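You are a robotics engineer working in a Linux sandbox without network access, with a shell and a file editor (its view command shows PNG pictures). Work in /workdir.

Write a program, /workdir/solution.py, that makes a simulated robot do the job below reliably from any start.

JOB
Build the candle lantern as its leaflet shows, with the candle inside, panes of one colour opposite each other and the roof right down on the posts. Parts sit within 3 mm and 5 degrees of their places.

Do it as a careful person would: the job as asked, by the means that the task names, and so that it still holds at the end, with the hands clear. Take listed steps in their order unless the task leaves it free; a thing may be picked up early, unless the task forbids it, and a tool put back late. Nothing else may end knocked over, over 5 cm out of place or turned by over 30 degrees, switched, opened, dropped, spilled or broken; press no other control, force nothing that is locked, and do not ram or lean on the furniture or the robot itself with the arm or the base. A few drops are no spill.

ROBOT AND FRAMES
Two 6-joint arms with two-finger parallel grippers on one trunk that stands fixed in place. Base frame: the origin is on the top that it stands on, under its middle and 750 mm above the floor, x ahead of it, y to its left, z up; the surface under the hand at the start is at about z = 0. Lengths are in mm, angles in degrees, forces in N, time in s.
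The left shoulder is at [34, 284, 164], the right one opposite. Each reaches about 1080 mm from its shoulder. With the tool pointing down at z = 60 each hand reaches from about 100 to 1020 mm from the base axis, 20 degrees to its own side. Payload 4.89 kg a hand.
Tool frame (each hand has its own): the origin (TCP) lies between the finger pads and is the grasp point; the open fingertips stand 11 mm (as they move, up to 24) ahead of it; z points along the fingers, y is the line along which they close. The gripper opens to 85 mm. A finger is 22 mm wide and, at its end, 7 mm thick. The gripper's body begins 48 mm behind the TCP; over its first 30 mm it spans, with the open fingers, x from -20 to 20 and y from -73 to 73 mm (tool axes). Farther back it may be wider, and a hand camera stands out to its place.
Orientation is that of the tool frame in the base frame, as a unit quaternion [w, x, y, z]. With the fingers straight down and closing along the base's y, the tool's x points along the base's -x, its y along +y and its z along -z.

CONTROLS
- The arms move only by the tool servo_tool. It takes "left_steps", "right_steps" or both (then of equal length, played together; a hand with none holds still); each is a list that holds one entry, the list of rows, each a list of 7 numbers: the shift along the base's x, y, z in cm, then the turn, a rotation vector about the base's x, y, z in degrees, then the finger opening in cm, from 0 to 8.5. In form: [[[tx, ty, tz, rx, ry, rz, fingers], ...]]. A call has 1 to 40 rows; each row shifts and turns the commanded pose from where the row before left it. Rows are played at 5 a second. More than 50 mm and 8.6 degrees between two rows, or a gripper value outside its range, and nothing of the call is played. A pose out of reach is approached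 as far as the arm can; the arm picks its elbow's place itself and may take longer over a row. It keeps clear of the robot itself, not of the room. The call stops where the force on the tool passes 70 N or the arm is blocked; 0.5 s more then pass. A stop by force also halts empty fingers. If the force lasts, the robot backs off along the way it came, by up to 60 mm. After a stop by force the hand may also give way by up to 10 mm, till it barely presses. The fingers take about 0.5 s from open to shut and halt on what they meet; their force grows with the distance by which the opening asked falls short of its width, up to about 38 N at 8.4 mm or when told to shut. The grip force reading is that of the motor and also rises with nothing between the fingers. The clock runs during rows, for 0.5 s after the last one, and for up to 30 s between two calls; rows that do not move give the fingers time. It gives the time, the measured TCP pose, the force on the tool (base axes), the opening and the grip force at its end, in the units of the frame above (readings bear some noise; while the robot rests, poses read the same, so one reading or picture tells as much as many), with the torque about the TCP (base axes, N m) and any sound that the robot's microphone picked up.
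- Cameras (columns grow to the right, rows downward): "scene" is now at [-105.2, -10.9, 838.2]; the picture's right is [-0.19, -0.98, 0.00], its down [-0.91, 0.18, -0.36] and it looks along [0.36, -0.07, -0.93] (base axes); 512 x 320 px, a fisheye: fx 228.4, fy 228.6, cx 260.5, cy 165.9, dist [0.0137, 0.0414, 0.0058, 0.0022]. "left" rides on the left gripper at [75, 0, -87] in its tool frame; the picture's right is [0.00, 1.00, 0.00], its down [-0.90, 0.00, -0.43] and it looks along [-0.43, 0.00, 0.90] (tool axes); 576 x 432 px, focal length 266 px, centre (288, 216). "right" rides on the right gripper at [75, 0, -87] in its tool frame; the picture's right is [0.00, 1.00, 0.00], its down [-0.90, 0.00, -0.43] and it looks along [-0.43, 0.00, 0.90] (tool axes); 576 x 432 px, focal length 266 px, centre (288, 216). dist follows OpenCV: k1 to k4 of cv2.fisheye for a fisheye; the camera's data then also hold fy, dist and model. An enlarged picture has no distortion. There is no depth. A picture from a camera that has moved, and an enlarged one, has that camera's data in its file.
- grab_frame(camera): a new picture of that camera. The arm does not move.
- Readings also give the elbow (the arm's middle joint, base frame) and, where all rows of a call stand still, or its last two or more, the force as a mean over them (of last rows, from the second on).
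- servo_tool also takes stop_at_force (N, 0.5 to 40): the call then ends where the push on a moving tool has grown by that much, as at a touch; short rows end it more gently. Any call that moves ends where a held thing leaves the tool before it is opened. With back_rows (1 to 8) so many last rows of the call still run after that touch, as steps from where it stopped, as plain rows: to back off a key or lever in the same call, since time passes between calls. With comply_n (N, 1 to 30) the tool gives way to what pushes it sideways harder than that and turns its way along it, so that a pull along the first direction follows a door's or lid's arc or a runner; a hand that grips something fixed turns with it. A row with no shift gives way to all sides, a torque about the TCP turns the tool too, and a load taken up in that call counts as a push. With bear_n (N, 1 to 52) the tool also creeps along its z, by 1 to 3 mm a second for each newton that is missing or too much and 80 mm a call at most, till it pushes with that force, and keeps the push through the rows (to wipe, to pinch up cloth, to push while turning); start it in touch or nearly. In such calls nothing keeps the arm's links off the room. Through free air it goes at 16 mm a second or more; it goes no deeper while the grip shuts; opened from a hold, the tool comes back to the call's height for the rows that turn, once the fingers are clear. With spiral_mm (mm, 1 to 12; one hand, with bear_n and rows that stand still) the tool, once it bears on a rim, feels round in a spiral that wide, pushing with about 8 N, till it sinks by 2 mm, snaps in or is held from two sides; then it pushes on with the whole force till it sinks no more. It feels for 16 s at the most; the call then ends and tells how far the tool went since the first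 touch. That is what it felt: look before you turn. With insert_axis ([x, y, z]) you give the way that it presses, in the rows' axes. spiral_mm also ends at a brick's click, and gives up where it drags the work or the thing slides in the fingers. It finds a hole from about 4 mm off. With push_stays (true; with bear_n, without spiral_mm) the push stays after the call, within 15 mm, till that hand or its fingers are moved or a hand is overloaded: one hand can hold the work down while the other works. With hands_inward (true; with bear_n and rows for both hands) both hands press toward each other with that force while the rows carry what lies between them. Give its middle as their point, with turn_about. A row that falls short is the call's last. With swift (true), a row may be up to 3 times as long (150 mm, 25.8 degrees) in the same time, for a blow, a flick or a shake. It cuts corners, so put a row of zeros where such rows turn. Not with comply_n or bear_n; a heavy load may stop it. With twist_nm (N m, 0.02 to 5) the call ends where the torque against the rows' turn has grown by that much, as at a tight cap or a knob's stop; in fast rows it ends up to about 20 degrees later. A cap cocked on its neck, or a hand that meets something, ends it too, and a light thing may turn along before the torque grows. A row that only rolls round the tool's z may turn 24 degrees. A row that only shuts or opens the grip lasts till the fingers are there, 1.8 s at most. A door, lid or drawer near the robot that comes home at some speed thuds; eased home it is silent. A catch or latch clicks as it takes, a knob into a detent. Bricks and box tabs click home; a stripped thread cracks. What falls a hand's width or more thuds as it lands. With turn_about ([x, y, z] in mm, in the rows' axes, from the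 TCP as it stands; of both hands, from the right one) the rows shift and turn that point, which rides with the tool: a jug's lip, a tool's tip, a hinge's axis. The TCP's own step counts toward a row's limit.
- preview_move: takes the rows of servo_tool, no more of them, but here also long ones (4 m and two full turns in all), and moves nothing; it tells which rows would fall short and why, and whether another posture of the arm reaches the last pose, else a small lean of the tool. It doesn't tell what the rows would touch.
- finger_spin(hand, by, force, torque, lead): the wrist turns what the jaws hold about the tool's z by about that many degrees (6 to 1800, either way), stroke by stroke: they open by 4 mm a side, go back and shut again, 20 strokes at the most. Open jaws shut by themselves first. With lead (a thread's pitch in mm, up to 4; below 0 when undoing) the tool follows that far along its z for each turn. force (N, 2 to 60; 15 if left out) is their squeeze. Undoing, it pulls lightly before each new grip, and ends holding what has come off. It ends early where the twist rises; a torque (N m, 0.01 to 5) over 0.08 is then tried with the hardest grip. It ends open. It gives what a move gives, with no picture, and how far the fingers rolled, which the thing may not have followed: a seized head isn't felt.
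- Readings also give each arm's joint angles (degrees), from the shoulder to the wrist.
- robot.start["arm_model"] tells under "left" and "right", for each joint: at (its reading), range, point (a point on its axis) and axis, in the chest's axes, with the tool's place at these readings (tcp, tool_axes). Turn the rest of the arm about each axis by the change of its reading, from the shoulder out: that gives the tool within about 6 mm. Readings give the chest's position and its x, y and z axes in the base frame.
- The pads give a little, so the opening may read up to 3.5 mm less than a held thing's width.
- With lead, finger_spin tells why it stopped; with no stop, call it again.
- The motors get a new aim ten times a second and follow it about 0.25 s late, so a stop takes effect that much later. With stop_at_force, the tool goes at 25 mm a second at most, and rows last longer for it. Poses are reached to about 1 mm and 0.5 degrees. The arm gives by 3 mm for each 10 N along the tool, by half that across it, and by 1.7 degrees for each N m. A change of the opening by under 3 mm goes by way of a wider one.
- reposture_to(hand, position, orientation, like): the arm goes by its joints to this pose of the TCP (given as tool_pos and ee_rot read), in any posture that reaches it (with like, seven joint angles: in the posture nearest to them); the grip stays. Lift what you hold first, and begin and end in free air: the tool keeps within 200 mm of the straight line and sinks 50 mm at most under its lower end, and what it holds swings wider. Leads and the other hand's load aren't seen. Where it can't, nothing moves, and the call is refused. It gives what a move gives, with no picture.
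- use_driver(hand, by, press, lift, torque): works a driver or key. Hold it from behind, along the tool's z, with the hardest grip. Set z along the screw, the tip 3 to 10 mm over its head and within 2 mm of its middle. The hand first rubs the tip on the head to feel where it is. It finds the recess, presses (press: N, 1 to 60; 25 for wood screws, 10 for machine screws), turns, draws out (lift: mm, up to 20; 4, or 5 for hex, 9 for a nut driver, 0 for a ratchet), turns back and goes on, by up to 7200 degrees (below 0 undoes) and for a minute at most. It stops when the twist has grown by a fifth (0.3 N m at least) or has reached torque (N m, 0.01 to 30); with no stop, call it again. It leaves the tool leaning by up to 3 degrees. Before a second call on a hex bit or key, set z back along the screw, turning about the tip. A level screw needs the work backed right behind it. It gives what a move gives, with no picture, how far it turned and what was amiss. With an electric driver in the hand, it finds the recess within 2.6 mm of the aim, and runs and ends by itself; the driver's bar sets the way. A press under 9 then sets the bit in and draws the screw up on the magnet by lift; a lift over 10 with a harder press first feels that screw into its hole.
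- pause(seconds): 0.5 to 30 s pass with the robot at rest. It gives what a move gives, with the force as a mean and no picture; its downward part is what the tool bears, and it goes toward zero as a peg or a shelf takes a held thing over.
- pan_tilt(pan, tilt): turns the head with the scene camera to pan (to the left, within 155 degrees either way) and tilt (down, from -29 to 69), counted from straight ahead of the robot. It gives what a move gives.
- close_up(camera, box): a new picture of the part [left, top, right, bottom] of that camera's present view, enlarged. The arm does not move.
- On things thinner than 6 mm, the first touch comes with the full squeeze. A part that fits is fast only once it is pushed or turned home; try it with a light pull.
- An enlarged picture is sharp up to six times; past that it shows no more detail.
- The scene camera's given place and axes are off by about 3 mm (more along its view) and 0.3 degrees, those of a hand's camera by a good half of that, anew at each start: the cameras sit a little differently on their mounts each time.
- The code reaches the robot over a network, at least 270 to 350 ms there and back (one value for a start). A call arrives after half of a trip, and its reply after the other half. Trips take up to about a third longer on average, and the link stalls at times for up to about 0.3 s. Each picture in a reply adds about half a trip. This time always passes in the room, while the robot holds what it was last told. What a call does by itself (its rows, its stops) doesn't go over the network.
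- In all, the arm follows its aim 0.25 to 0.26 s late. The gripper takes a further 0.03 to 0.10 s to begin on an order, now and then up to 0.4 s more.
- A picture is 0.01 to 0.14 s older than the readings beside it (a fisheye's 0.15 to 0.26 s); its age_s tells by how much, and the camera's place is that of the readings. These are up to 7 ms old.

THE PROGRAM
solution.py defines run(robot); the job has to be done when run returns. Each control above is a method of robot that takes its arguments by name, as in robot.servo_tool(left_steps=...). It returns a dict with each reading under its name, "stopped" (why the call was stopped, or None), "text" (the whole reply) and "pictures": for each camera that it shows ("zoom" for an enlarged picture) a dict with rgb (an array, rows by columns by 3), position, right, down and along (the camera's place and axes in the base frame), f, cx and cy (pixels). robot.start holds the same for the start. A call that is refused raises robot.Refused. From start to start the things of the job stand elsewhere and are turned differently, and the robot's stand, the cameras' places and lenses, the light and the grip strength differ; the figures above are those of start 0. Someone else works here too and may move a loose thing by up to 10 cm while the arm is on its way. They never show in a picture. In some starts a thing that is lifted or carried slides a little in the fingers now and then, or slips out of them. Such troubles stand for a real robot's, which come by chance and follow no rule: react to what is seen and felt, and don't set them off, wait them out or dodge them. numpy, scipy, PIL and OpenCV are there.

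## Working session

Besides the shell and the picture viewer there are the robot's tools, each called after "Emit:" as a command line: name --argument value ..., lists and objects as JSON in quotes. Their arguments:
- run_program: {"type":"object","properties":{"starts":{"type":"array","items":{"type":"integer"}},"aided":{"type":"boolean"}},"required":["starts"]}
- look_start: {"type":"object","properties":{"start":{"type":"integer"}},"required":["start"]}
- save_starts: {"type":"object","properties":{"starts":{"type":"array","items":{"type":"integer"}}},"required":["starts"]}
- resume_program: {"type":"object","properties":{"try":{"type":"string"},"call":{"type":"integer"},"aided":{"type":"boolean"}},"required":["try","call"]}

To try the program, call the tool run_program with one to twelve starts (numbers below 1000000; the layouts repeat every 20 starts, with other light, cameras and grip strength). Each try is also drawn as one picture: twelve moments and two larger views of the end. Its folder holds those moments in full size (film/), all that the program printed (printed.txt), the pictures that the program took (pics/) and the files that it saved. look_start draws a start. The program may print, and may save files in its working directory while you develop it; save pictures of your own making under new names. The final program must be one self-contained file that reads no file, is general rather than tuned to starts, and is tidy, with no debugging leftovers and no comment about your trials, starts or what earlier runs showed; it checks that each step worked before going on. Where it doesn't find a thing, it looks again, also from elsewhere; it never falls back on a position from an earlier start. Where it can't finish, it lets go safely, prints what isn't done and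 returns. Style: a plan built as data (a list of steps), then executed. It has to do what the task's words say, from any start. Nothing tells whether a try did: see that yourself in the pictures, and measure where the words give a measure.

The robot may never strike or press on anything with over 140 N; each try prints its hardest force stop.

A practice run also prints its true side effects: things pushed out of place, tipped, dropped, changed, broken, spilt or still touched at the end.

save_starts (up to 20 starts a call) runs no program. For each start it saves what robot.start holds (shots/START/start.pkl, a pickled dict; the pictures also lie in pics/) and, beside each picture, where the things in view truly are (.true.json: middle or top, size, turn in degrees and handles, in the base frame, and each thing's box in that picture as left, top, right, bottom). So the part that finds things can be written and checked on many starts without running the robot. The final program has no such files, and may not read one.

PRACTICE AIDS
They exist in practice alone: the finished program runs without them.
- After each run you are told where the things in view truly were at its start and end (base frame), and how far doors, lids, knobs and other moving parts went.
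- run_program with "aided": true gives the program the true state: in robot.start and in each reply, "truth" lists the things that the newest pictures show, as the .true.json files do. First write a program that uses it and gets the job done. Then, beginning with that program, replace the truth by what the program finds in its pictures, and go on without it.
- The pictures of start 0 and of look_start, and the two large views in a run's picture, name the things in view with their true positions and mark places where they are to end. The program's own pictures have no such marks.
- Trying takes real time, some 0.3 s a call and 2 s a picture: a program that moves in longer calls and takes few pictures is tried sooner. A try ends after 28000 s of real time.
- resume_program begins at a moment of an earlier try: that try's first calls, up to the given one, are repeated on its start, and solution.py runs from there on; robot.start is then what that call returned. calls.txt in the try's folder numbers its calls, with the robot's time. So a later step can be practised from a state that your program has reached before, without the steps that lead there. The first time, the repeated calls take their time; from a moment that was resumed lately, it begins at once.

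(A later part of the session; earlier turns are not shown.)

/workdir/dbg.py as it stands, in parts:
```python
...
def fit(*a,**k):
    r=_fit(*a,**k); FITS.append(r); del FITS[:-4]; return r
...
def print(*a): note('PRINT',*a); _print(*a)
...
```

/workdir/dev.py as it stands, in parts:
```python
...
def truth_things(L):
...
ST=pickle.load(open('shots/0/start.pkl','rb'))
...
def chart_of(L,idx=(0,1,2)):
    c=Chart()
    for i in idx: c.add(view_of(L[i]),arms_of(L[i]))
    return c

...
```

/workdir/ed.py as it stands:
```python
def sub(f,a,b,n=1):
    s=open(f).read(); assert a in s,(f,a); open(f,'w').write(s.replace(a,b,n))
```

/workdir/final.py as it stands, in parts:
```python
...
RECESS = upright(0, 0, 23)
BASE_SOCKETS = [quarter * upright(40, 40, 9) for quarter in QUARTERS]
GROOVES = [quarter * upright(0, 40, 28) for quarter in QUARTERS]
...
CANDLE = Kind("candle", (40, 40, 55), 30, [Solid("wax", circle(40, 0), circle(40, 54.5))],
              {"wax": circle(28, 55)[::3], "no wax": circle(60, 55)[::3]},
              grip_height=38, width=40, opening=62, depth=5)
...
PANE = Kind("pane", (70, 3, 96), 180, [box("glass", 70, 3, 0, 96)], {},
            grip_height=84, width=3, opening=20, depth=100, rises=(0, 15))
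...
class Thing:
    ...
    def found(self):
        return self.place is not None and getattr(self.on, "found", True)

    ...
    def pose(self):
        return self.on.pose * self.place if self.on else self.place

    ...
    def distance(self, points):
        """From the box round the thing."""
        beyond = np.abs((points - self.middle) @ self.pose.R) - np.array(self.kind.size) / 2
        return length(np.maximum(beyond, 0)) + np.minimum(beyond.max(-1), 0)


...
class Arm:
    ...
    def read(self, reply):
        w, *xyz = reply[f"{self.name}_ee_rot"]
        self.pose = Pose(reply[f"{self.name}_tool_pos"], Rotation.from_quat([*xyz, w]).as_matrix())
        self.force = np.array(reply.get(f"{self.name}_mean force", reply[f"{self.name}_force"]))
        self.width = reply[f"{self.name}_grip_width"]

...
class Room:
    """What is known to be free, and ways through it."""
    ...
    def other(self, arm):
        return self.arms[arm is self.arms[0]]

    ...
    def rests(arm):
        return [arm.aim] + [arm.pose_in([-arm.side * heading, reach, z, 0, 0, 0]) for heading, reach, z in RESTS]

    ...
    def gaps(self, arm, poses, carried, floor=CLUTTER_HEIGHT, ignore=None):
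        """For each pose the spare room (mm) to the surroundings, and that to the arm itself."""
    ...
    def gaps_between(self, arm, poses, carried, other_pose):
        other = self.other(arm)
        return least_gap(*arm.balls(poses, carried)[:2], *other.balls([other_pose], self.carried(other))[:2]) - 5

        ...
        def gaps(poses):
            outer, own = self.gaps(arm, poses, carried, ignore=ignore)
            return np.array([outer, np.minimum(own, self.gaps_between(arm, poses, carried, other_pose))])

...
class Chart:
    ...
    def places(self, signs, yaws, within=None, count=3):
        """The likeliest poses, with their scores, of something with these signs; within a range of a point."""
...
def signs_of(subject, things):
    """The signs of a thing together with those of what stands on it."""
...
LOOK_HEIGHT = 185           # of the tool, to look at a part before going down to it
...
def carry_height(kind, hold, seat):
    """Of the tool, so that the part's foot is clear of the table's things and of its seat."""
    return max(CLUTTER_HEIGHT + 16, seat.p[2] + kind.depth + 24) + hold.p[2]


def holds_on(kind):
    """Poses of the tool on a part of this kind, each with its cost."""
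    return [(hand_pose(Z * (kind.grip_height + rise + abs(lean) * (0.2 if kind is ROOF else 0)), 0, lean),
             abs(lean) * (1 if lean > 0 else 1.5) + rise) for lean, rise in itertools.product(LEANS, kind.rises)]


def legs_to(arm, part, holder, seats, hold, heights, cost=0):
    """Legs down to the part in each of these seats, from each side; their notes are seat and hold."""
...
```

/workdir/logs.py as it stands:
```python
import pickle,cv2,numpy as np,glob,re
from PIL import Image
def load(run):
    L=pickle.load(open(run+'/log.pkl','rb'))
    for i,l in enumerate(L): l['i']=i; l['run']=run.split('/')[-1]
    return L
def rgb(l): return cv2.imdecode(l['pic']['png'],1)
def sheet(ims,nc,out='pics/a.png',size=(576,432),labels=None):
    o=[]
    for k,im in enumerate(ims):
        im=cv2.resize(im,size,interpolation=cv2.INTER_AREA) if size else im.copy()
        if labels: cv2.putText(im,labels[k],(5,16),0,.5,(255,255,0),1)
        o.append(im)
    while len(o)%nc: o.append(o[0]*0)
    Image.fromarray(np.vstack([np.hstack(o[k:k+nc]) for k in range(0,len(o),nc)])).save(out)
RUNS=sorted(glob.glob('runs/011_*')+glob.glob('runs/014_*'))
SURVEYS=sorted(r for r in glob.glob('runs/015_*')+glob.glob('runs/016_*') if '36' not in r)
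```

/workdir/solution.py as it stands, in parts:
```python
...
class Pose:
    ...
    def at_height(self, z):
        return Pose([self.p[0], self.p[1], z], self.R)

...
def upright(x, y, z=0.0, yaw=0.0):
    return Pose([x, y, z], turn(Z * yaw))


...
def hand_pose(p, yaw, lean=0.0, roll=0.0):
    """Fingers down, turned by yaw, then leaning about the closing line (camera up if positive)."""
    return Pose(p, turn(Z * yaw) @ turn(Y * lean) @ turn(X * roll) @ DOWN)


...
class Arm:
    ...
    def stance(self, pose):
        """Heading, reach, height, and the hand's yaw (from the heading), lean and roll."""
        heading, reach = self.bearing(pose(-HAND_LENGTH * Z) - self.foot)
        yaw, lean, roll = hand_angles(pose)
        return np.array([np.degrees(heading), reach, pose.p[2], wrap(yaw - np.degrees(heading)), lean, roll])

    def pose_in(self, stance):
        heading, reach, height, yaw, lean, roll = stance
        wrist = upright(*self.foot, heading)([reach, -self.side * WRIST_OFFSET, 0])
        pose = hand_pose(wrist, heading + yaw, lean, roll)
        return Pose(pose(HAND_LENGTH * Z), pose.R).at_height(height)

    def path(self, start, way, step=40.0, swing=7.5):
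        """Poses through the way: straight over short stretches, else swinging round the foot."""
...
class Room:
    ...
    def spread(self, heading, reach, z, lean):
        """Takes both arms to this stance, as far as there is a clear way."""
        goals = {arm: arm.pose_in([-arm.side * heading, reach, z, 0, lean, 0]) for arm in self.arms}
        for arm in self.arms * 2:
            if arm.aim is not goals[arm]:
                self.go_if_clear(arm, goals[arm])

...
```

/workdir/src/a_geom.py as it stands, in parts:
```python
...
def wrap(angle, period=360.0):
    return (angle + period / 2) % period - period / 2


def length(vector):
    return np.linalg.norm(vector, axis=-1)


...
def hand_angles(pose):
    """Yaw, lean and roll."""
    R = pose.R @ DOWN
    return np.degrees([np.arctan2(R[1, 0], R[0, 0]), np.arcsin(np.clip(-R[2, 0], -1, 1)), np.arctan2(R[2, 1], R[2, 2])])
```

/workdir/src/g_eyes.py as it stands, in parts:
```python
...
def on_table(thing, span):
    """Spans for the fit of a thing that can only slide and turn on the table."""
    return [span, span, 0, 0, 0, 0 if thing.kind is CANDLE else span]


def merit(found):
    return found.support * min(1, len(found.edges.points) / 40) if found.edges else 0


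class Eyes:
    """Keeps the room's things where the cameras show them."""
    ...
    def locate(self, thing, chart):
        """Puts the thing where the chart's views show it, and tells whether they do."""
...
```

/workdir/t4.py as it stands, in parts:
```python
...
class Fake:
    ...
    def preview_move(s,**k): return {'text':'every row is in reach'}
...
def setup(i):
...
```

```bash
cd /workdir; python3 - <<'EOF'
exec(open('ed.py').read())
sub('src/g_eyes.py','len(found.edges.points) / 40','len(found.edges.points) / 24')
EOF
cat > t25.py <<'EOF'
exec(open('dev.py').read())
import sys
R=SURVEYS+sorted(glob.glob('runs/018_*')+glob.glob('runs/019_*'))
if len(sys.argv)>1: R=R[int(sys.argv[1])::2]
for r in R:
    L=load(r); T=truth_things(L); c=chart_of(L)
    room=Room(types.SimpleNamespace(start=ST)); E=Eyes(room); out=[]
    for t,u in zip(room.kit[:5],T[:5]):
        ok=E.locate(t,c)
        if not ok: out.append(f'{t.kind.name[-4:]} NOT'); continue
        e=length(t.pose.p-u.pose.p); dy=wrap(t.pose.yaw-u.pose.yaw,t.kind.symmetry)*(t.kind is not CANDLE)
        true=t.place; others=[]
        for p,s in c.places(signs_of(t,room.kit),range(0,t.kind.symmetry,6)):
            if length(p.p-true.p)<30: s0=s; continue
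            t.place=p
            if any(o.distance(t.middle)<0 for o in room.things if o is not t and not o.on): continue
            others.append((max(merit(fit(v,room.things,t,on_table(t,12))) for v,*_ in c.views),s))
        t.place=true; m=max(others,key=sum,default=(0,0))
        out.append(f"{t.kind.name[-4:]} {e:2.0f}/{dy:2.0f} s{s0:.2f} f{m[0]:.2f},{m[1]:.2f}")
    print(r[-3:],'|'.join(out),flush=True)
EOF
(OMP_NUM_THREADS=1 python3 t25.py 0 > /tmp/a0 2>&1 &  OMP_NUM_THREADS=1 python3 t25.py 1 > /tmp/a1 2>&1; wait); cat /tmp/a0 /tmp/a1
```

```text
t20 base  3/ 0 s0.85 f0.38,0.51|lock  2/ 0 s0.86 f0.49,0.52|rack  3/-0 s0.83 f0.30,0.63|ndle  3/-0 s0.97 f0.41,0.81|roof  4/-0 s0.95 f0.34,0.74
t23 base  1/-0 s0.86 f0.34,0.50|lock  2/-0 s0.85 f0.45,0.52|rack  4/ 0 s0.89 f0.44,0.65|ndle  3/-0 s0.98 f0.27,0.87|roof  3/-0 s0.97 f0.32,0.66
t25 base  3/-0 s0.87 f0.31,0.53|lock  2/ 0 s0.85 f0.45,0.51|rack  2/ 0 s0.83 f0.62,0.65|ndle  2/ 0 s0.96 f0.37,0.86|roof  3/-0 s0.97 f0.34,0.74
t27 base  5/ 0 s0.91 f0.34,0.51|lock  6/ 0 s0.84 f0.48,0.51|rack  2/-0 s0.83 f0.82,0.69|ndle  1/ 0 s0.97 f0.27,0.89|roof  2/-0 s0.95 f0.46,0.74
t29 base  8/ 0 s0.88 f0.41,0.51|lock  4/-0 s0.81 f0.46,0.54|rack  7/-1 s0.78 f0.52,0.65|ndle  7/-0 s0.97 f0.53,0.81|roof  3/ 0 s0.95 f0.20,0.67
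t31 base  2/-0 s0.89 f0.34,0.50|lock  1/ 0 s0.86 f0.39,0.52|rack  1/ 0 s0.83 f0.76,0.62|ndle  2/-0 s0.97 f0.46,0.82|roof  2/-0 s0.96 f0.42,0.68
t32 base  4/ 0 s0.87 f0.34,0.54|lock  3/ 1 s0.83 f0.44,0.51|rack  9/ 0 s0.80 f0.19,0.64|ndle  1/ 0 s0.98 f0.38,0.82|roof  2/-0 s0.94 f0.34,0.75
t34 base  2/-0 s0.87 f0.37,0.54|lock  7/-1 s0.84 f0.43,0.53|rack  4/-0 s0.83 f0.83,0.68|ndle  6/ 0 s0.96 f0.44,0.85|roof  2/ 0 s0.95 f0.34,0.74
t37 base  4/ 0 s0.90 f0.38,0.53|lock  4/-1 s0.82 f0.44,0.49|rack  3/ 0 s0.85 f0.57,0.67|ndle  3/-0 s0.96 f0.20,0.81|roof  4/ 0 s0.95 f0.43,0.69
t39 base  2/ 0 s0.88 f0.46,0.54|lock  4/ 0 s0.85 f0.38,0.53|rack  2/-0 s0.87 f0.80,0.68|ndle  1/ 0 s0.98 f0.43,0.83|roof  3/-0 s0.96 f0.57,0.63
102 base  3/-0 s0.84 f0.44,0.52|lock 133/-1 s0.86 f0.43,0.52|rack  2/ 1 s0.77 f0.59,0.67|ndle  2/-0 s0.96 f0.31,0.81|roof  3/ 0 s0.95 f0.29,0.74
107 base  2/ 0 s0.91 f0.34,0.51|lock 140/ 0 s0.85 f0.39,0.51|rack  2/-0 s0.82 f0.85,0.69|ndle  2/ 0 s0.98 f0.27,0.89|roof  1/-1 s0.93 f0.50,0.74
104 base  2/-0 s0.87 f0.38,0.52|lock 180/ 0 s0.89 f0.45,0.53|rack  6/-0 s0.80 f0.76,0.65|ndle  2/-0 s0.97 f0.28,0.83|roof  1/-0 s0.98 f0.37,0.58
106 base  2/ 0 s0.91 f0.41,0.53|lock 165/ 0 s0.82 f0.35,0.53|rack  3/-0 s0.80 f0.83,0.69|ndle  2/ 0 s0.97 f0.35,0.89|roof  4/-0 s0.95 f0.44,0.70
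109 base  7/ 0 s0.91 f0.47,0.52|lock 193/-0 s0.82 f0.32,0.52|rack  8/-1 s0.82 f0.58,0.69|ndle  6/ 0 s0.97 f0.38,0.85|roof  3/ 1 s0.96 f0.26,0.64
111 base  9/-0 s0.82 f0.47,0.52|lock  4/-0 s0.87 f0.43,0.54|rack 12/ 1 s0.84 f0.79,0.62|ndle  3/-0 s0.92 f0.46,0.81|roof  5/-0 s0.97 f0.34,0.67
116 base  1/ 0 s0.92 f0.31,0.54|lock 151/ 0 s0.86 f0.52,0.51|rack  1/-0 s0.83 f0.63,0.67|ndle  2/ 0 s0.97 f0.36,0.84|roof  2/ 0 s0.94 f0.34,0.69
118 base  2/-0 s0.90 f0.34,0.54|lock  1/-0 s0.84 f0.59,0.52|rack  4/ 0 s0.86 f0.80,0.68|ndle  3/ 0 s0.98 f0.33,0.87|roof  0/ 0 s0.97 f0.20,0.64
t22 base  4/-0 s0.88 f0.41,0.52|lock  2/-0 s0.86 f0.00,0.53|rack  1/ 0 s0.75 f0.73,0.65|ndle  1/ 0 s0.97 f0.21,0.84|roof  2/-0 s0.96 f0.36,0.74
t24 base  2/-0 s0.93 f0.38,0.52|lock  2/ 0 s0.87 f0.41,0.51|rack  3/-0 s0.76 f0.58,0.64|ndle  0/ 0 s0.97 f0.27,0.78|roof  1/-0 s0.97 f0.35,0.61
t26 base  0/ 0 s0.89 f0.46,0.52|lock  2/ 0 s0.82 f0.50,0.53|rack  7/-0 s0.81 f0.83,0.69|ndle  2/ 0 s0.97 f0.38,0.84|roof  3/ 0 s0.96 f0.46,0.74
t28 base  3/ 0 s0.87 f0.53,0.53|lock  3/ 0 s0.86 f0.47,0.51|rack  5/-0 s0.88 f0.62,0.62|ndle  2/-0 s0.96 f0.47,0.82|roof  3/-0 s0.98 f0.35,0.69
t30 base  4/ 0 s0.87 f0.34,0.51|lock  3/ 0 s0.85 f0.43,0.50|rack  6/ 0 s0.82 f0.46,0.62|ndle  6/-0 s0.98 f0.56,0.85|roof  4/ 1 s0.96 f0.45,0.64
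t41 base  3/-0 s0.90 f0.28,0.51|lock  3/-0 s0.86 f0.43,0.52|rack  3/-0 s0.92 f0.53,0.64|ndle  4/-0 s0.90 f0.23,0.86|roof  1/-0 s0.96 f0.33,0.69
t33 base  1/-0 s0.88 f0.42,0.54|lock  3/-1 s0.86 f0.41,0.50|rack  2/-1 s0.80 f0.83,0.69|ndle  1/-0 s0.98 f0.37,0.84|roof  0/ 1 s0.94 f0.30,0.63
t35 base  4/-0 s0.83 f0.47,0.52|lock  3/-0 s0.81 f0.55,0.53|rack  7/ 0 s0.78 f0.83,0.69|ndle  6/ 0 s0.96 f0.42,0.85|roof  4/ 0 s0.94 f0.39,0.76
t38 base  2/-0 s0.91 f0.50,0.55|lock  5/-1 s0.85 f0.51,0.52|rack  4/ 0 s0.87 f0.24,0.69|ndle  3/ 0 s0.98 f0.44,0.89|roof  1/ 0 s0.98 f0.27,0.64
100 base  1/ 0 s0.85 f0.34,0.52|lock 119/ 0 s0.85 f0.51,0.52|rack  3/-0 s0.83 f0.28,0.63|ndle  1/ 0 s0.96 f0.44,0.81|roof  2/ 0 s0.94 f0.36,0.72
103 base  4/-0 s0.87 f0.41,0.51|lock 195/-0 s0.85 f0.46,0.50|rack  5/ 0 s0.87 f0.29,0.65|ndle  5/-0 s0.97 f0.23,0.86|roof  2/-1 s0.96 f0.30,0.66
101 base  3/ 0 s0.90 f0.38,0.52|lock 243/ 0 s0.85 f0.00,0.52|rack  6/-0 s0.90 f0.49,0.63|ndle  4/ 0 s0.91 f0.27,0.84|roof  2/-0 s0.97 f0.33,0.63
105 base  3/-0 s0.89 f0.38,0.51|lock 194/ 0 s0.83 f0.40,0.53|rack  4/ 0 s0.85 f0.23,0.63|ndle  4/ 0 s0.97 f0.47,0.82|roof  2/ 1 s0.96 f0.34,0.75
108 base  2/ 0 s0.91 f0.41,0.52|lock 199/ 1 s0.86 f0.52,0.52|rack  2/ 0 s0.89 f0.65,0.64|ndle  3/-0 s0.97 f0.27,0.83|roof  3/-0 s0.97 f0.35,0.67
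110 base  3/ 0 s0.88 f0.34,0.51|lock 142/ 1 s0.86 f0.45,0.51|rack  4/ 0 s0.83 f0.47,0.64|ndle  2/-0 s0.98 f0.20,0.85|roof  4/ 0 s0.97 f0.31,0.66
113 base  3/-1 s0.88 f0.38,0.54|lock 185/ 0 s0.87 f0.41,0.53|rack  1/-0 s0.83 f0.83,0.69|ndle  2/ 0 s0.98 f0.33,0.85|roof  4/ 1 s0.95 f0.14,0.63
117 base  3/ 0 s0.89 f0.38,0.54|lock 161/-1 s0.85 f0.45,0.51|rack  4/ 0 s0.85 f0.73,0.65|ndle  4/-0 s0.95 f0.37,0.79|roof  5/ 0 s0.96 f0.17,0.69
```

```bash
cd /workdir; grep -E "survey|TAKE|PRINT|cal|JAM" runs/019_start101/notes.txt | cut -c1-220; grep -c preview runs/019_start101/calls.txt; tail -30 runs/019_start101/calls.txt | cut -c1-250; python3 t4.py 1 11 16 10
```

```text
[2 t=10] survey [-640.  736.] [('base', [222.0, -157.0], -21), ('lock', [382.0, 123.0], -9), ('rack', [263.0, -351.0], -67), ('ndle', [18.0, -207.0], 3), ('roof', [242.0, 40.0], 6)] ['a', 'b', 'b', 'a']
[6 t=38] cal left [-1.4  1.4  0.9] [1.0, 0.99, 0.99, 1.0] [-0.2 -0.1  0. ] yaw -0.0 tilt 0
[10 t=64] cal right [-1.1 -2.5  0.5] [0.99, 0.99, 0.97, 1.0] [-0.2  0.1  0. ] yaw -0.2 tilt 0
[10 t=64] TAKE candle right [  18.1 -207.3] [63. 32.  0.] h 38.0
[16 t=130] TAKE post left [416.1 148. ] [-9. -0.  0.] h 100.0
[22 t=188] TAKE post left [358.  157.1] [-9. -0.  0.] h 100.0
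[28 t=242] TAKE post left [350.1  97.5] [-9. -0.  0.] h 100.0
[34 t=302] TAKE post left [408.9  88.3] [-9. -0.  0.] h 100.0
[40 t=390] TAKE pane right [ 329.7 -323.6] [-67.  -0.   0.] h 84.0
[46 t=443] PRINT amber pane 2 between the posts: no arm has room for it
[49 t=459] survey [-640.  736.] [('base', [223.0, -156.0], -21), ('lock', [383.0, 123.0], -9), ('rack', [258.0, -355.0], -68), ('roof', [242.0, 40.0], 6)] ['a', 'b', 'b', 'a']
[49 t=459] PRINT amber pane 2 between the posts: no arm has room for it
[52 t=473] survey [-640.  736.] [('base', [223.0, -156.0], -21), ('lock', [383.0, 123.0], -9), ('rack', [258.0, -355.0], -68), ('roof', [242.0, 40.0], 6)] ['a', 'b', 'b', 'a']
[52 t=473] PRINT amber pane 2 between the posts: no arm has room for it
[55 t=486] survey [-640.  736.] [('base', [223.0, -156.0], -21), ('lock', [383.0, 123.0], -9), ('rack', [258.0, -355.0], -68), ('roof', [242.0, 40.0], 6)] ['a', 'b', 'b', 'a']
[55 t=486] PRINT amber pane 2 between the posts: no arm has room for it
[58 t=500] survey [-640.  736.] [('base', [223.0, -156.0], -21), ('lock', [383.0, 123.0], -9), ('rack', [258.0, -355.0], -68), ('roof', [242.0, 40.0], 6)] ['a', 'b', 'b', 'a']
[58 t=500] PRINT amber pane 2 between the posts: no arm has room for it
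[58 t=500] PRINT Giving up, as it failed 5 times. Not done: amber pane 2 between the posts; blue pane 1 between the posts; blue pane 2 between the posts; roof down on the posts
117
336 487.2 s grab_frame
337 487.7 s close_up
338 489.8 s preview_move
339 490.2 s preview_move
340 490.6 s preview_move
341 491.0 s preview_move
342 491.3 s preview_move
343 491.7 s preview_move
344 492.1 s preview_move
345 492.5 s preview_move
346 492.8 s preview_move
347 493.9 s servo_tool
348 495.0 s servo_tool
349 496.3 s pan_tilt
350 497.9 s servo_tool
351 499.6 s servo_tool
352 499.9 s grab_frame
353 500.4 s grab_frame
354 500.9 s close_up
355 503.1 s preview_move
356 503.5 s preview_move
357 503.9 s preview_move
358 504.3 s preview_move
359 504.7 s preview_move
360 505.1 s preview_move
361 505.5 s preview_move
362 505.9 s preview_move
363 506.4 s preview_move
364 507.4 s servo_tool
365 508.4 s servo_tool
1 ca:r32/-0 po:l-0/0 po:l-0/0 po:l-0/0 po:l-0/0 pa:l-24/20 pa:r-0/-0 pa:l-8/0 pa:r-0/-0 ro:l-0/0 front 569 7.3s
11 ca:l-0/40 po:l-0/40 po:l-0/40 po:l-0/40 po:l-0/40 pa:r-0/-0 pa:r-0/-0 pa:r-0/-0 pa:l-0/-12 ro:l-0/-12 front 601 5.1s
16 ca:r8/-0 po:r-0/-0 po:r-0/-0 po:r-0/-0 po:r-0/-0 pa:r8/-0 pa:r-0/-0 pa:r-0/-0 pa:r-0/-0 ro:r24/-0 front 610 4.7s
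10 ca:l8/0 po:l-0/0 po:l-0/0 po:r-0/-0 po:l-0/0 pa:l-0/20 pa:l-0/20 pa:r-0/-0 pa:r-0/-0 ro:l-0/0 front 574 4.0s
```

View /workdir/runs/019_start101/film.png

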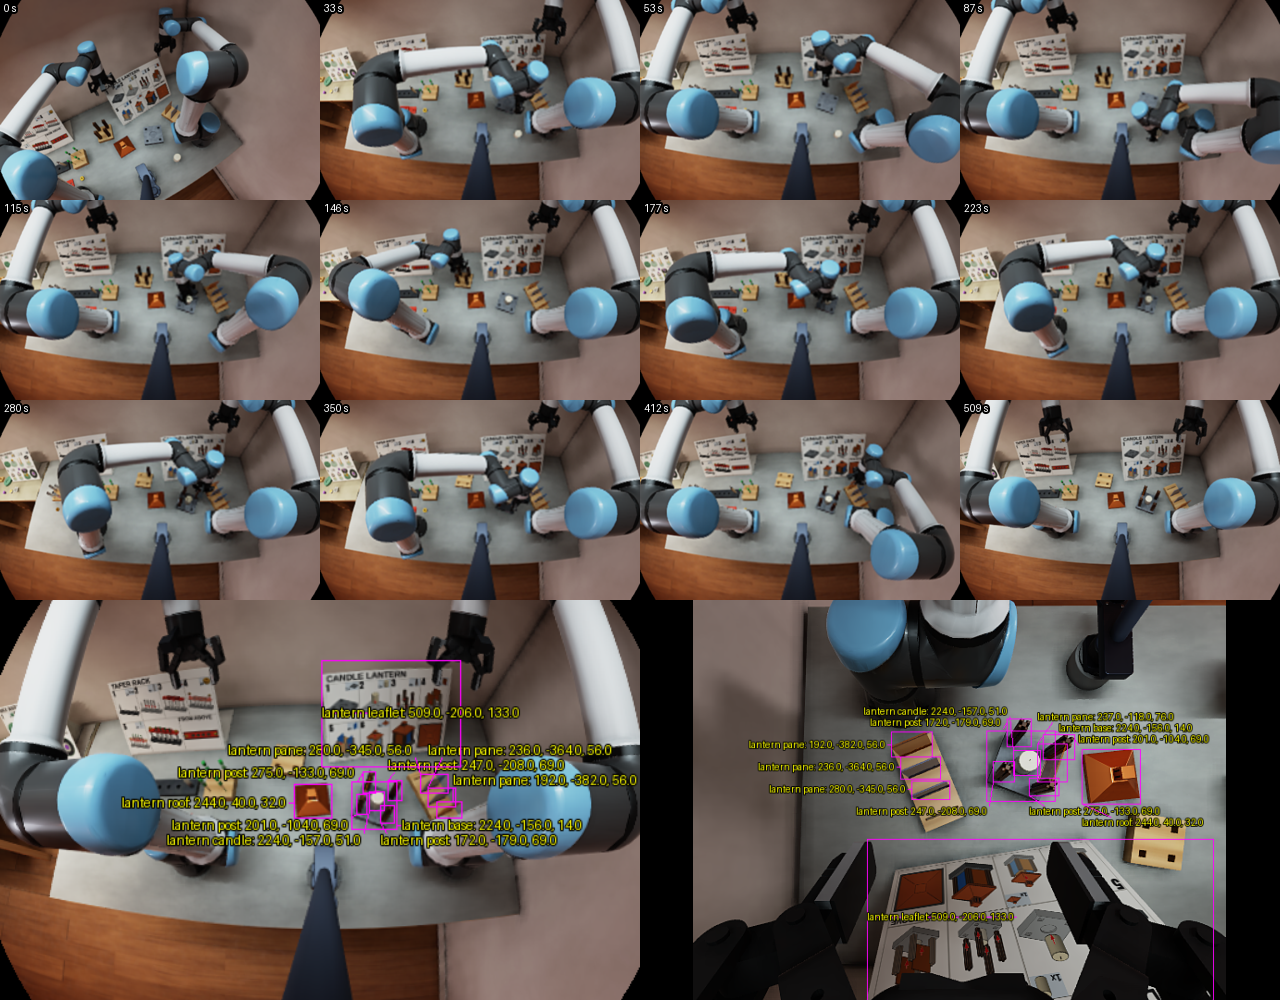

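```bash
cd /workdir; cat > t26.py <<'EOF'
exec(open('t4.py').read().split("if __name__")[0])
b=setup(1); room=b.room
room.kit[3].on=b.base; room.kit[3].place=RECESS
for t,s in zip(room.kit[5:9],BASE_SOCKETS): t.on=b.base; t.place=s
panes=room.kit[9:]; print([np.round(p.pose.p[:2]) for p in panes])
part=min(panes,key=lambda p:p.pose.p[0])
LEANS=(0,8,16,24,32,40,48,-8,-16,-24,-32,-40,-48)
for arm in room.arms:
  for hold,c in holds_on(PANE):
    if hold.p[2]<90: continue
    out=[]
    for holder,seats,h in((part.on,[part.place],[LOOK_HEIGHT,carry_height(PANE,hold,GROOVES[0])]),(b.base,GROOVES,[carry_height(PANE,hold,GROOVES[0])]*2)):
        o=[]
        for leg in legs_to(arm,part,holder,seats,hold,h):
            outer,own=np.min(room.gaps(arm,leg.poses,leg.carried,leg.floor,leg.ignore),1)
            btw=[room.gaps_between(arm,leg.poses,leg.carried,r).min() for r in room.rests(room.other(arm))]
            o.append(f"y{hand_angles(leg.poses[0])[0]:.0f}:{outer:.0f}/{own:.0f}/{max(btw):.0f}@{np.argmax(btw)}")
        out.append(' '.join(o))
    print(arm.name[0],round(hand_angles(hold)[1]),' || '.join(out))
EOF
python3 t26.py
```

```text
[array([ 192., -382.]), array([ 236., -363.]), array([ 280., -345.]), array([ 324., -326.])]
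l 0 y-67:-2/125/-0@0 y113:-100/147/-0@0 || y69:19/168/95@7 y-111:19/94/123@5 y-21:19/140/105@7 y-111:19/94/115@4 y69:19/169/108@7 y-21:19/140/113@0
l 8 y-67:-100/120/2@0 y113:-100/146/-2@0 || y69:17/178/94@7 y-111:17/83/102@5 y-21:17/150/96@7 y-111:17/82/106@4 y69:17/179/122@7 y-21:17/149/119@4
l 16 y-67:-100/111/6@2 y113:-100/144/-2@0 || y69:15/188/104@7 y-111:15/74/94@7 y-21:15/158/96@7 y-111:15/71/96@7 y69:15/189/133@7 y-21:15/156/125@4
l 24 y-67:-100/104/10@4 y113:-100/143/-1@5 || y69:13/198/125@7 y-111:13/65/96@7 y-21:13/165/107@7 y-111:13/61/103@7 y69:13/198/151@7 y-21:13/160/127@4
l 32 y-67:-100/97/15@4 y113:-100/142/2@5 || y69:11/207/153@7 y-111:11/58/97@7 y-21:11/168/127@7 y-111:11/52/118@7 y69:11/207/176@7 y-21:11/162/128@7
l 40 y-67:-100/90/19@4 y113:-100/141/5@5 || y69:9/194/186@7 y-111:9/50/79@7 y-21:9/170/152@7 y-111:9/44/105@7 y69:9/216/206@7 y-21:9/164/152@7
l 48 y-67:-100/83/22@4 y113:-100/140/8@6 || y69:8/180/210@7 y-111:8/39/45@6 y-21:8/169/155@7 y-111:8/31/75@6 y69:8/220/200@7 y-21:8/161/159@7
l -8 y-67:9/124/-2@0 y113:-100/148/2@0 || y69:17/158/100@7 y-111:17/105/132@5 y-21:17/130/111@7 y-111:17/106/124@4 y69:17/159/98@7 y-21:17/131/127@5
l -16 y-67:17/123/-2@0 y113:-100/146/6@2 || y69:15/149/94@7 y-111:15/117/132@5 y-21:15/119/115@7 y-111:15/119/133@7 y69:15/149/96@7 y-21:15/120/145@5
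l -24 y-67:16/122/-1@5 y113:-100/142/10@4 || y69:13/141/92@7 y-111:13/130/137@5 y-21:13/106/130@7 y-111:13/132/151@7 y69:13/139/103@7 y-21:13/109/141@5
l -32 y-67:15/121/2@5 y113:-100/137/15@4 || y69:11/133/86@7 y-111:11/142/153@7 y-21:11/93/128@7 y-111:11/145/176@7 y69:11/130/109@7 y-21:11/97/135@5
l -40 y-67:13/119/5@5 y113:-100/127/19@4 || y69:9/125/79@7 y-111:9/154/186@7 y-21:9/80/128@7 y-111:9/157/206@7 y69:9/122/105@7 y-21:9/85/166@6
l -48 y-67:-0/118/8@6 y113:-100/116/22@4 || y69:8/117/45@6 y-111:8/165/210@7 y-21:-7/66/127@7 y-111:8/169/200@7 y69:8/114/75@6 y-21:8/72/178@7
r 0 y-67:-100/-62/190@3 y113:-100/-62/190@3 || y69:19/99/320@0 y-111:19/126/281@0 y-21:19/97/361@3 y-111:19/135/341@4 y69:19/95/369@0 y-21:19/142/292@3
r 8 y-67:-73/-61/207@7 y113:-100/-47/264@3 || y69:17/94/312@0 y-111:16/98/300@5 y-21:17/94/368@3 y-111:17/108/351@4 y69:17/86/361@4 y-21:17/153/299@3
r 16 y-67:-59/-64/230@7 y113:17/-30/420@3 || y69:15/91/303@0 y-111:15/69/317@5 y-21:15/93/374@3 y-111:15/82/362@4 y69:15/79/345@2 y-21:15/162/307@3
r 24 y-67:-33/-66/217@6 y113:16/-15/442@3 || y69:13/88/286@0 y-111:13/37/325@5 y-21:13/96/382@3 y-111:13/55/374@4 y69:13/75/331@2 y-21:13/169/318@0
r 32 y-67:2/-66/238@5 y113:15/-4/426@2 || y69:11/86/257@0 y-111:11/9/336@5 y-21:11/96/391@3 y-111:11/29/386@4 y69:11/71/313@2 y-21:11/174/330@0
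r 40 y-67:7/-64/273@5 y113:13/0/416@0 || y69:9/81/231@0 y-111:-100/2/349@5 y-21:9/89/396@0 y-111:9/14/393@0 y69:9/67/292@2 y-21:9/175/336@0
r 48 y-67:7/-65/297@5 y113:-18/3/392@5 || y69:8/77/217@4 y-111:-100/-36/349@3 y-21:8/83/398@3 y-111:8/1/389@3 y69:8/61/273@2 y-21:8/173/335@0
r -8 y-67:-100/-62/264@3 y113:-100/-61/207@7 || y69:16/93/332@3 y-111:17/153/270@0 y-21:17/97/342@0 y-111:17/158/332@4 y69:17/105/382@3 y-21:17/131/279@3
r -16 y-67:17/-68/420@3 y113:-100/-64/230@7 || y69:15/69/355@3 y-111:15/149/261@0 y-21:-6/88/336@2 y-111:15/150/324@4 y69:15/82/391@3 y-21:15/117/267@0
r -24 y-67:16/-21/442@3 y113:-100/-66/217@6 || y69:13/37/364@5 y-111:13/143/254@0 y-21:-27/81/330@0 y-111:13/142/310@4 y69:13/55/393@3 y-21:13/103/261@0
r -32 y-67:15/-4/426@2 y113:-100/-66/238@5 || y69:11/9/366@5 y-111:11/138/249@0 y-21:-39/75/341@5 y-111:11/135/299@2 y69:11/29/397@5 y-21:11/89/275@5
r -40 y-67:13/0/416@0 y113:-100/-64/273@5 || y69:-100/-17/365@5 y-111:-100/134/231@0 y-21:-43/70/326@5 y-111:9/129/292@2 y69:9/14/413@5 y-21:9/74/258@5
r -48 y-67:-18/3/392@5 y113:-100/-65/297@5 || y69:-100/-68/349@3 y-111:-100/131/217@4 y-21:-38/60/312@5 y-111:8/123/273@2 y69:8/-10/389@3 y-21:8/60/244@5
```

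```bash
cd /workdir; cat > exp3.py <<'EOF'

def run(robot):
    room=Room(robot); left,right=room.arms
    room.sides=[-640,736]
    room.spread(-12,400,400,0)
    pane=upright(192,-382,8,-67)
    def prev(arm,poses,rest):
        other=room.other(arm); aside=room.rests(arm)[1]
        first, second = arm.path(arm.aim, [aside], 300, 60), other.path(other.aim, [rest], 300, 60)
        mid=arm.pose_in([arm.stance(poses[0])[0],max(380,arm.stance(poses[0])[1]),300,*arm.stance(poses[0])[3:]])
        third = arm.path(aside, [mid]+poses, 150, 45)
        rows = {f"{arm.name}_steps": [arm.rows(first + [aside] * len(second) + third)],
                f"{other.name}_steps": [other.rows([other.aim] * len(first) + second + [rest] * len(third))]}
        try: t=robot.preview_move(**rows)["text"]
        except robot.Refused as e: t='REF '+str(e)
        return len(first)+len(second),len(third),t.replace('\n',' ')[:420]
    out=[]
    for yaw in(0,180):
        for lean in(0,-16,-24,-32,-40,16,24,32,40):
            P=pane*upright(0,0,0,yaw)*hand_pose(Z*99,0,lean)
            out.append(('r',yaw,lean,prev(right,[P.at_height(185),P,P.at_height(250)],left.aim)))
    for lean in(0,-16,-32,-40):
        for h,r,z in((0,380,620),(20,380,620),(40,380,620),(55,330,660),(-35,400,400),(-60,400,400),(-35,500,600),(-12,520,600),(-70,300,700),(0,200,750)):
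            P=pane*hand_pose(Z*99,0,lean)
            out.append(('l',lean,(h,r,z),prev(left,[P.at_height(185),P,P.at_height(250)],right.pose_in([h,r,z,0,0,0]))))
    open('out.txt','w').write('\n'.join(map(str,out)))
EOF
cat src/*.py exp3.py > solution.py
```

```text
(no output)
```

Emit:
run_program --starts '[1]' --aided true

```text
start 1: the program ran to its end; ended at 26 s after 60 calls; force stops 0; side effects: none; picture: runs/020_start1/film.png
truly, at the start (base frame, mm): lantern base middle [224.0, -156.0, 14.0], turned 69.0 degrees; lantern post middle [409.0, 89.0, 69.0], turned -99.0 degrees; lantern post middle [418.0, 148.0, 69.0], turned -99.0 degrees; lantern post middle [359.0, 157.0, 69.0], turned -99.0 degrees; lantern post middle [349.0, 98.0, 69.0], turned -99.0 degrees; lantern pane middle [325.0, -327.0, 56.0], turned -67.0 degrees; lantern pane middle [280.0, -345.0, 56.0], turned -67.0 degrees; lantern candle middle [22.0, -205.0, 28.0], turned -174.0 degrees; lantern roof middle [244.0, 40.0, 32.0], turned -174.0 degrees; lantern leaflet middle [509.0, -206.0, 133.0], turned -81.0 degrees; post block middle [384.0, 123.0, 14.0], turned -99.0 degrees; pane block middle [258.0, -354.0, 13.0], turned -67.0 degrees
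truly, at the end (base frame, mm): lantern base middle [224.0, -156.0, 14.0], turned 69.0 degrees; lantern post middle [409.0, 89.0, 69.0], turned -99.0 degrees; lantern post middle [418.0, 148.0, 69.0], turned -99.0 degrees; lantern post middle [359.0, 157.0, 69.0], turned -99.0 degrees; lantern post middle [349.0, 98.0, 69.0], turned -99.0 degrees; lantern pane middle [236.0, -364.0, 56.0], turned -67.0 degrees; lantern pane middle [325.0, -327.0, 56.0], turned -67.0 degrees; lantern pane middle [280.0, -345.0, 56.0], turned -67.0 degrees; lantern candle middle [22.0, -205.0, 28.0], turned -174.0 degrees; lantern roof middle [244.0, 40.0, 32.0], turned -174.0 degrees; lantern leaflet middle [509.0, -206.0, 133.0], turned -81.0 degrees; taper rack leaflet middle [538.0, 570.0, 133.0], turned -90.0 degrees; rod block middle [290.0, 345.0, 20.0], turned -90.0 degrees; pane block middle [258.0, -354.0, 13.0], turned -67.0 degrees
```

```bash
cd /workdir; cut -c1-400 runs/020_start1/out.txt | head -30; echo; tail -n +31 runs/020_start1/out.txt | cut -c1-170
```

```text
('r', 0, 0, (2, 9, "right hand would fall short: row 9, 10, 11 (row 9: the arm would meet the robot's body; short by 87.0 mm and 0.0 degrees; another posture of the arm reaches the last pose)"))
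('r', 0, -16, (2, 7, "right hand would fall short: row 7, 8, 9 (row 7: the arm would meet the robot's body; short by 23.0 mm and 0.0 degrees; another posture of the arm reaches the last pose)"))
('r', 0, -24, (2, 7, "right hand would fall short: row 7, 8, 9 (row 7: the arm would meet the robot's body; short by 18.0 mm and 0.0 degrees; another posture of the arm reaches the last pose)"))
('r', 0, -32, (2, 6, "right hand would fall short: row 6, 7, 8 (row 6: the arm would meet the robot's body; short by 17.0 mm and 0.0 degrees; another posture of the arm reaches the last pose)"))
('r', 0, -40, (2, 6, "right hand would fall short: row 6, 7, 8 (row 6: the arm would meet the robot's body; short by 14.0 mm and 0.0 degrees; another posture of the arm reaches the last pose)"))
('r', 0, 16, (2, 9, "right hand would fall short: row 9, 10, 11 (row 9: the arm would meet the robot's body; short by 65.0 mm and 0.0 degrees; no clear posture reaches the last pose from here; it does with the tool turned by [-6.0, 13.0, 4.0] degrees about the base axes)"))
('r', 0, 24, (2, 8, "right hand would fall short: row 8, 9, 10 (row 8: the arm would meet the robot's body; short by 63.0 mm and 0.0 degrees; no clear posture reaches the last pose from here; it does with the tool turned by [-5.0, 13.0, 6.0] degrees about the base axes)"))
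('r', 0, 32, (2, 8, "right hand would fall short: row 8, 9, 10 (row 8: the arm would meet the robot's body; short by 60.0 mm and 0.0 degrees; no clear posture reaches the last pose from here; it does with the tool turned by [-5.0, 12.0, 8.0] degrees about the base axes)"))
('r', 0, 40, (2, 8, "right hand would fall short: row 8, 9, 10 (row 8: the arm would meet the robot's body; short by 58.0 mm and 0.0 degrees; no clear posture reaches the last pose from here; it does with the tool turned by [-4.0, 11.0, 10.0] degrees about the base axes)"))
('r', 180, 0, (2, 9, "right hand would fall short: row 9, 10, 11 (row 9: the arm would meet the robot's body; short by 86.0 mm and 0.0 degrees; another posture of the arm reaches the last pose)"))
('r', 180, -16, (2, 9, 'right hand would fall short: row 6, 7, 8, 9, 10, 11 (row 6: joint 6 at its end (1 is at the shoulder); short by 10.0 mm and 2.0 degrees; another posture of the arm reaches the last pose)'))
('r', 180, -24, (2, 8, 'right hand would fall short: row 6, 7, 8, 9, 10 (row 6: joint 6 at its end (1 is at the shoulder); short by 13.0 mm and 3.0 degrees; another posture of the arm reaches the last pose)'))
('r', 180, -32, (2, 9, 'right hand would fall short: row 7, 8, 9, 10, 11 (row 7: joint 6 at its end (1 is at the shoulder); short by 16.0 mm and 3.0 degrees; no clear posture reaches the last pose from here; it does with the tool turned by [-14.0, -6.0, 0.0] degrees about the base axes)'))
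('r', 180, -40, (2, 9, 'right hand would fall short: row 7, 8, 9, 10, 11 (row 7: joint 6 at its end (1 is at the shoulder); short by 18.0 mm and 3.0 degrees; no clear posture reaches the last pose from here; it does with the tool turned by [-14.0, -6.0, 0.0] degrees about the base axes)'))
('r', 180, 16, (2, 8, "right hand would fall short: row 8, 9, 10 (row 8: the arm would meet the robot's body; short by 25.0 mm and 0.0 degrees; another posture of the arm reaches the last pose)"))
('r', 180, 24, (2, 8, "right hand would fall short: row 8, 9, 10 (row 8: the arm would meet the robot's body; short by 20.0 mm and 0.0 degrees; another posture of the arm reaches the last pose)"))
('r', 180, 32, (2, 7, "right hand would fall short: row 7, 8, 9 (row 7: the arm would meet the robot's body; short by 17.0 mm and 0.0 degrees; another posture of the arm reaches the last pose)"))
('r', 180, 40, (2, 7, "right hand would fall short: row 7, 8, 9 (row 7: the arm would meet the robot's body; short by 14.0 mm and 0.0 degrees; another posture of the arm reaches the last pose)"))
('l', 0, (0, 380, 620), (2, 10, 'left hand would fall short: row 9, 10, 11, 12 (row 9: the arm would meet the other arm; short by 45.0 mm and 3.0 degrees; another posture of the arm reaches the last pose)'))
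('l', 0, (20, 380, 620), (3, 10, 'left hand would fall short: row 8, 9, 10, 11, 12, 13 (row 8: the arm would meet the other arm; short by 74.0 mm and 6.0 degrees; another posture of the arm reaches the last pose)'))
('l', 0, (40, 380, 620), (3, 10, 'left hand would fall short: row 8, 9, 10, 11, 12, 13 (row 8: the arm would meet the other arm; short by 25.0 mm and 2.0 degrees; another posture of the arm reaches the last pose)'))
('l', 0, (55, 330, 660), (3, 10, 'left hand would fall short: row 12, 13 (row 12: the arm would meet the other arm; short by 64.0 mm and 0.0 degrees; another posture of the arm reaches the last pose)'))
('l', 0, (-35, 400, 400), (2, 10, 'left hand would fall short: row 9, 10, 11, 12 (row 9: the arm would meet the other arm; short by 93.0 mm and 6.0 degrees; another posture of the arm reaches the last pose)'))
('l', 0, (-60, 400, 400), (3, 10, 'left hand would fall short: row 9, 10, 11, 12, 13 (row 9: the arm would meet the other arm; short by 15.0 mm and 1.0 degrees; another posture of the arm reaches the last pose)'))
('l', 0, (-35, 500, 600), (3, 10, 'left hand would fall short: row 9, 10, 11, 12, 13 (row 9: the arm would meet the other arm; short by 44.0 mm and 3.0 degrees; another posture of the arm reaches the last pose)'))
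('l', 0, (-12, 520, 600), (2, 10, 'left hand would fall short: row 8, 9, 10, 11, 12 (row 8: the arm would meet the other arm; short by 61.0 mm and 4.0 degrees; another posture of the arm reaches the last pose)'))
('l', 0, (-70, 300, 700), (3, 10, 'left hand would fall short: row 10, 11, 12, 13 (row 10: the arm would meet the other arm; short by 142.0 mm and 9.0 degrees; another posture of the arm reaches the last pose)'))
('l', 0, (0, 200, 750), (3, 10, 'left hand would fall short: row 10, 11, 12, 13 (row 10: the arm would meet the other arm; short by 100.0 mm and 6.0 degrees; another posture of the arm reaches the last pose) right hand would fall short: row 3, 4, 5, 6, 7, 8, 9, 10, 11, 12, 13 (row 3: joint 3 at its end (1 is at the shoulder); short by 22.0 mm and 1.0 degrees; no clear posture reaches the last pose
('l', -16, (0, 380, 620), (2, 10, 'left hand would fall short: row 9, 10, 11, 12 (row 9: the arm would meet the other arm; short by 44.0 mm and 3.0 degrees; another posture of the arm reaches the last pose)'))
('l', -16, (20, 380, 620), (3, 10, 'left hand would fall short: row 8, 9, 10, 11, 12, 13 (row 8: the arm would meet the other arm; short by 89.0 mm and 8.0 degrees; another posture of the arm reaches the last pose)'))

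('l', -16, (40, 380, 620), (3, 10, 'left hand would fall short: row 11, 12, 13 (row 11: the arm would meet the other arm; short by 6.0 mm and 0.0 degrees; another posture
('l', -16, (55, 330, 660), (3, 10, 'left hand would fall short: row 12, 13 (row 12: the arm would meet the other arm; short by 74.0 mm and 0.0 degrees; another posture of
('l', -16, (-35, 400, 400), (2, 10, 'left hand would fall short: row 9, 10, 11, 12 (row 9: the arm would meet the other arm; short by 95.0 mm and 6.0 degrees; another pos
('l', -16, (-60, 400, 400), (3, 10, 'left hand would fall short: row 9, 10, 11, 12, 13 (row 9: the arm would meet the other arm; short by 19.0 mm and 1.0 degrees; another
('l', -16, (-35, 500, 600), (3, 10, 'left hand would fall short: row 9, 10, 11, 12, 13 (row 9: the arm would meet the other arm; short by 28.0 mm and 2.0 degrees; another
('l', -16, (-12, 520, 600), (2, 10, 'left hand would fall short: row 8, 9, 10, 11, 12 (row 8: the arm would meet the other arm; short by 66.0 mm and 5.0 degrees; another 
('l', -16, (-70, 300, 700), (3, 10, 'left hand would fall short: row 10, 11, 12, 13 (row 10: the arm would meet the other arm; short by 126.0 mm and 9.0 degrees; another 
('l', -16, (0, 200, 750), (3, 10, 'left hand would fall short: row 10, 11, 12, 13 (row 10: the arm would meet the other arm; short by 100.0 mm and 7.0 degrees; another po
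('l', -32, (0, 380, 620), (2, 10, 'left hand would fall short: row 9, 10, 11, 12 (row 9: the arm would meet the other arm; short by 57.0 mm and 5.0 degrees; another postu
('l', -32, (20, 380, 620), (3, 10, 'left hand would fall short: row 8, 9, 10, 11, 12, 13 (row 8: the arm would meet the other arm; short by 69.0 mm and 6.0 degrees; anoth
('l', -32, (40, 380, 620), (3, 10, 'left hand would fall short: row 8, 9, 10, 11, 12, 13 (row 8: the arm would meet the other arm; short by 45.0 mm and 4.0 degrees; anoth
('l', -32, (55, 330, 660), (3, 10, 'left hand would fall short: row 11, 12, 13 (row 11: the arm would meet the other arm; short by 5.0 mm and 0.0 degrees; another posture
('l', -32, (-35, 400, 400), (2, 10, 'left hand would fall short: row 9, 10, 11, 12 (row 9: the arm would meet the other arm; short by 103.0 mm and 8.0 degrees; another po
('l', -32, (-60, 400, 400), (3, 10, 'left hand would fall short: row 9, 10, 11, 12, 13 (row 9: the arm would meet the other arm; short by 24.0 mm and 2.0 degrees; another
('l', -32, (-35, 500, 600), (3, 10, 'left hand would fall short: row 10, 11, 12, 13 (row 10: the arm would meet the other arm; short by 142.0 mm and 11.0 degrees; another
('l', -32, (-12, 520, 600), (2, 10, 'left hand would fall short: row 8, 9, 10, 11, 12 (row 8: the arm would meet the other arm; short by 55.0 mm and 5.0 degrees; another 
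('l', -32, (-70, 300, 700), (3, 10, 'left hand would fall short: row 10, 11, 12, 13 (row 10: the arm would meet the other arm; short by 122.0 mm and 9.0 degrees; another 
('l', -32, (0, 200, 750), (3, 10, 'left hand would fall short: row 10, 11, 12, 13 (row 10: the arm would meet the other arm; short by 112.0 mm and 8.0 degrees; another po
('l', -40, (0, 380, 620), (2, 10, 'left hand would fall short: row 9, 10, 11, 12 (row 9: the arm would meet the other arm; short by 55.0 mm and 5.0 degrees; no clear post
('l', -40, (20, 380, 620), (3, 10, 'left hand would fall short: row 11, 12, 13 (row 11: the arm would meet the other arm; short by 28.0 mm and 0.0 degrees; no clear postu
('l', -40, (40, 380, 620), (3, 10, 'left hand would fall short: row 8, 9, 10, 11, 12, 13 (row 8: the arm would meet the other arm; short by 36.0 mm and 3.0 degrees; no cl
('l', -40, (55, 330, 660), (3, 10, 'left hand would fall short: row 11, 12, 13 (row 11: the arm would meet the other arm; short by 10.0 mm and 0.0 degrees; no clear postu
('l', -40, (-35, 400, 400), (2, 10, 'left hand would fall short: row 9, 10, 11, 12 (row 9: the arm would meet the other arm; short by 105.0 mm and 8.0 degrees; no clear p
('l', -40, (-60, 400, 400), (3, 10, 'left hand would fall short: row 9, 10, 11, 12, 13 (row 9: the arm would meet the other arm; short by 15.0 mm and 1.0 degrees; no clea
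('l', -40, (-35, 500, 600), (3, 10, 'left hand would fall short: row 10, 11, 12, 13 (row 10: the arm would meet the other arm; short by 143.0 mm and 11.0 degrees; no clea
('l', -40, (-12, 520, 600), (2, 10, 'left hand would fall short: row 8, 9, 10, 11, 12 (row 8: the arm would meet the other arm; short by 38.0 mm and 3.0 degrees; no clear
('l', -40, (-70, 300, 700), (3, 10, 'left hand would fall short: row 10, 11, 12, 13 (row 10: the arm would meet the other arm; short by 121.0 mm and 9.0 degrees; no clear
('l', -40, (0, 200, 750), (3, 10, 'left hand would fall short: row 10, 11, 12, 13 (row 10: the arm would meet the other arm; short by 107.0 mm and 8.0 degrees; no clear p
```

```bash
cd /workdir; python3 - <<'EOF'
import pickle,numpy as np
ST=pickle.load(open('shots/0/start.pkl','rb'))
for h in('left','right'):
    m=ST['arm_model'][h]
    for k,v in m.items(): print(h,k,np.round(np.array(v),2).tolist() if not isinstance(v,(str,dict)) else v)
print([k for k in ST])
EOF
```

```text
left at [10.69, 0.99, 0.0, 89.54, 90.53, 90.0, 10.69]
left range [[-170.0, 170.0], [-95.0, 112.0], [0.0, 0.0], [2.0, 164.0], [-66.0, 273.0], [-170.0, 170.0], [-175.0, 175.0]]
left point [[60.0, 420.0, 0.0], [34.4, 284.4, 0.0], [34.4, 284.4, 0.0], [65.9, 411.8, 425.0], [451.1, 339.1, 421.4], [427.5, 214.3, 421.4], [525.8, 195.7, 321.4]]
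left axis [[0.0, 0.0, -1.0], [0.19, 0.98, 0.0], [0.0, 0.0, 0.0], [0.19, 0.98, 0.0], [-0.19, -0.98, 0.0], [0.98, -0.19, 0.0], [0.0, 0.0, 1.0]]Traceback (most recent call last):
    return bound(*args, **kwds)
numpy._core._exceptions._UFuncOutputCastingError: Cannot cast ufunc 'multiply' output from dtype('float64') to dtype('bool') with casting rule 'same_kind'

During handling of the above exception, another exception occurred:

Traceback (most recent call last):
  File "<stdin>", line 5, in <module>
numpy._core._exceptions._UFuncOutputCastingError: Cannot cast ufunc 'multiply' output from dtype('float64') to dtype('bool') with casting rule 'same_kind'
```

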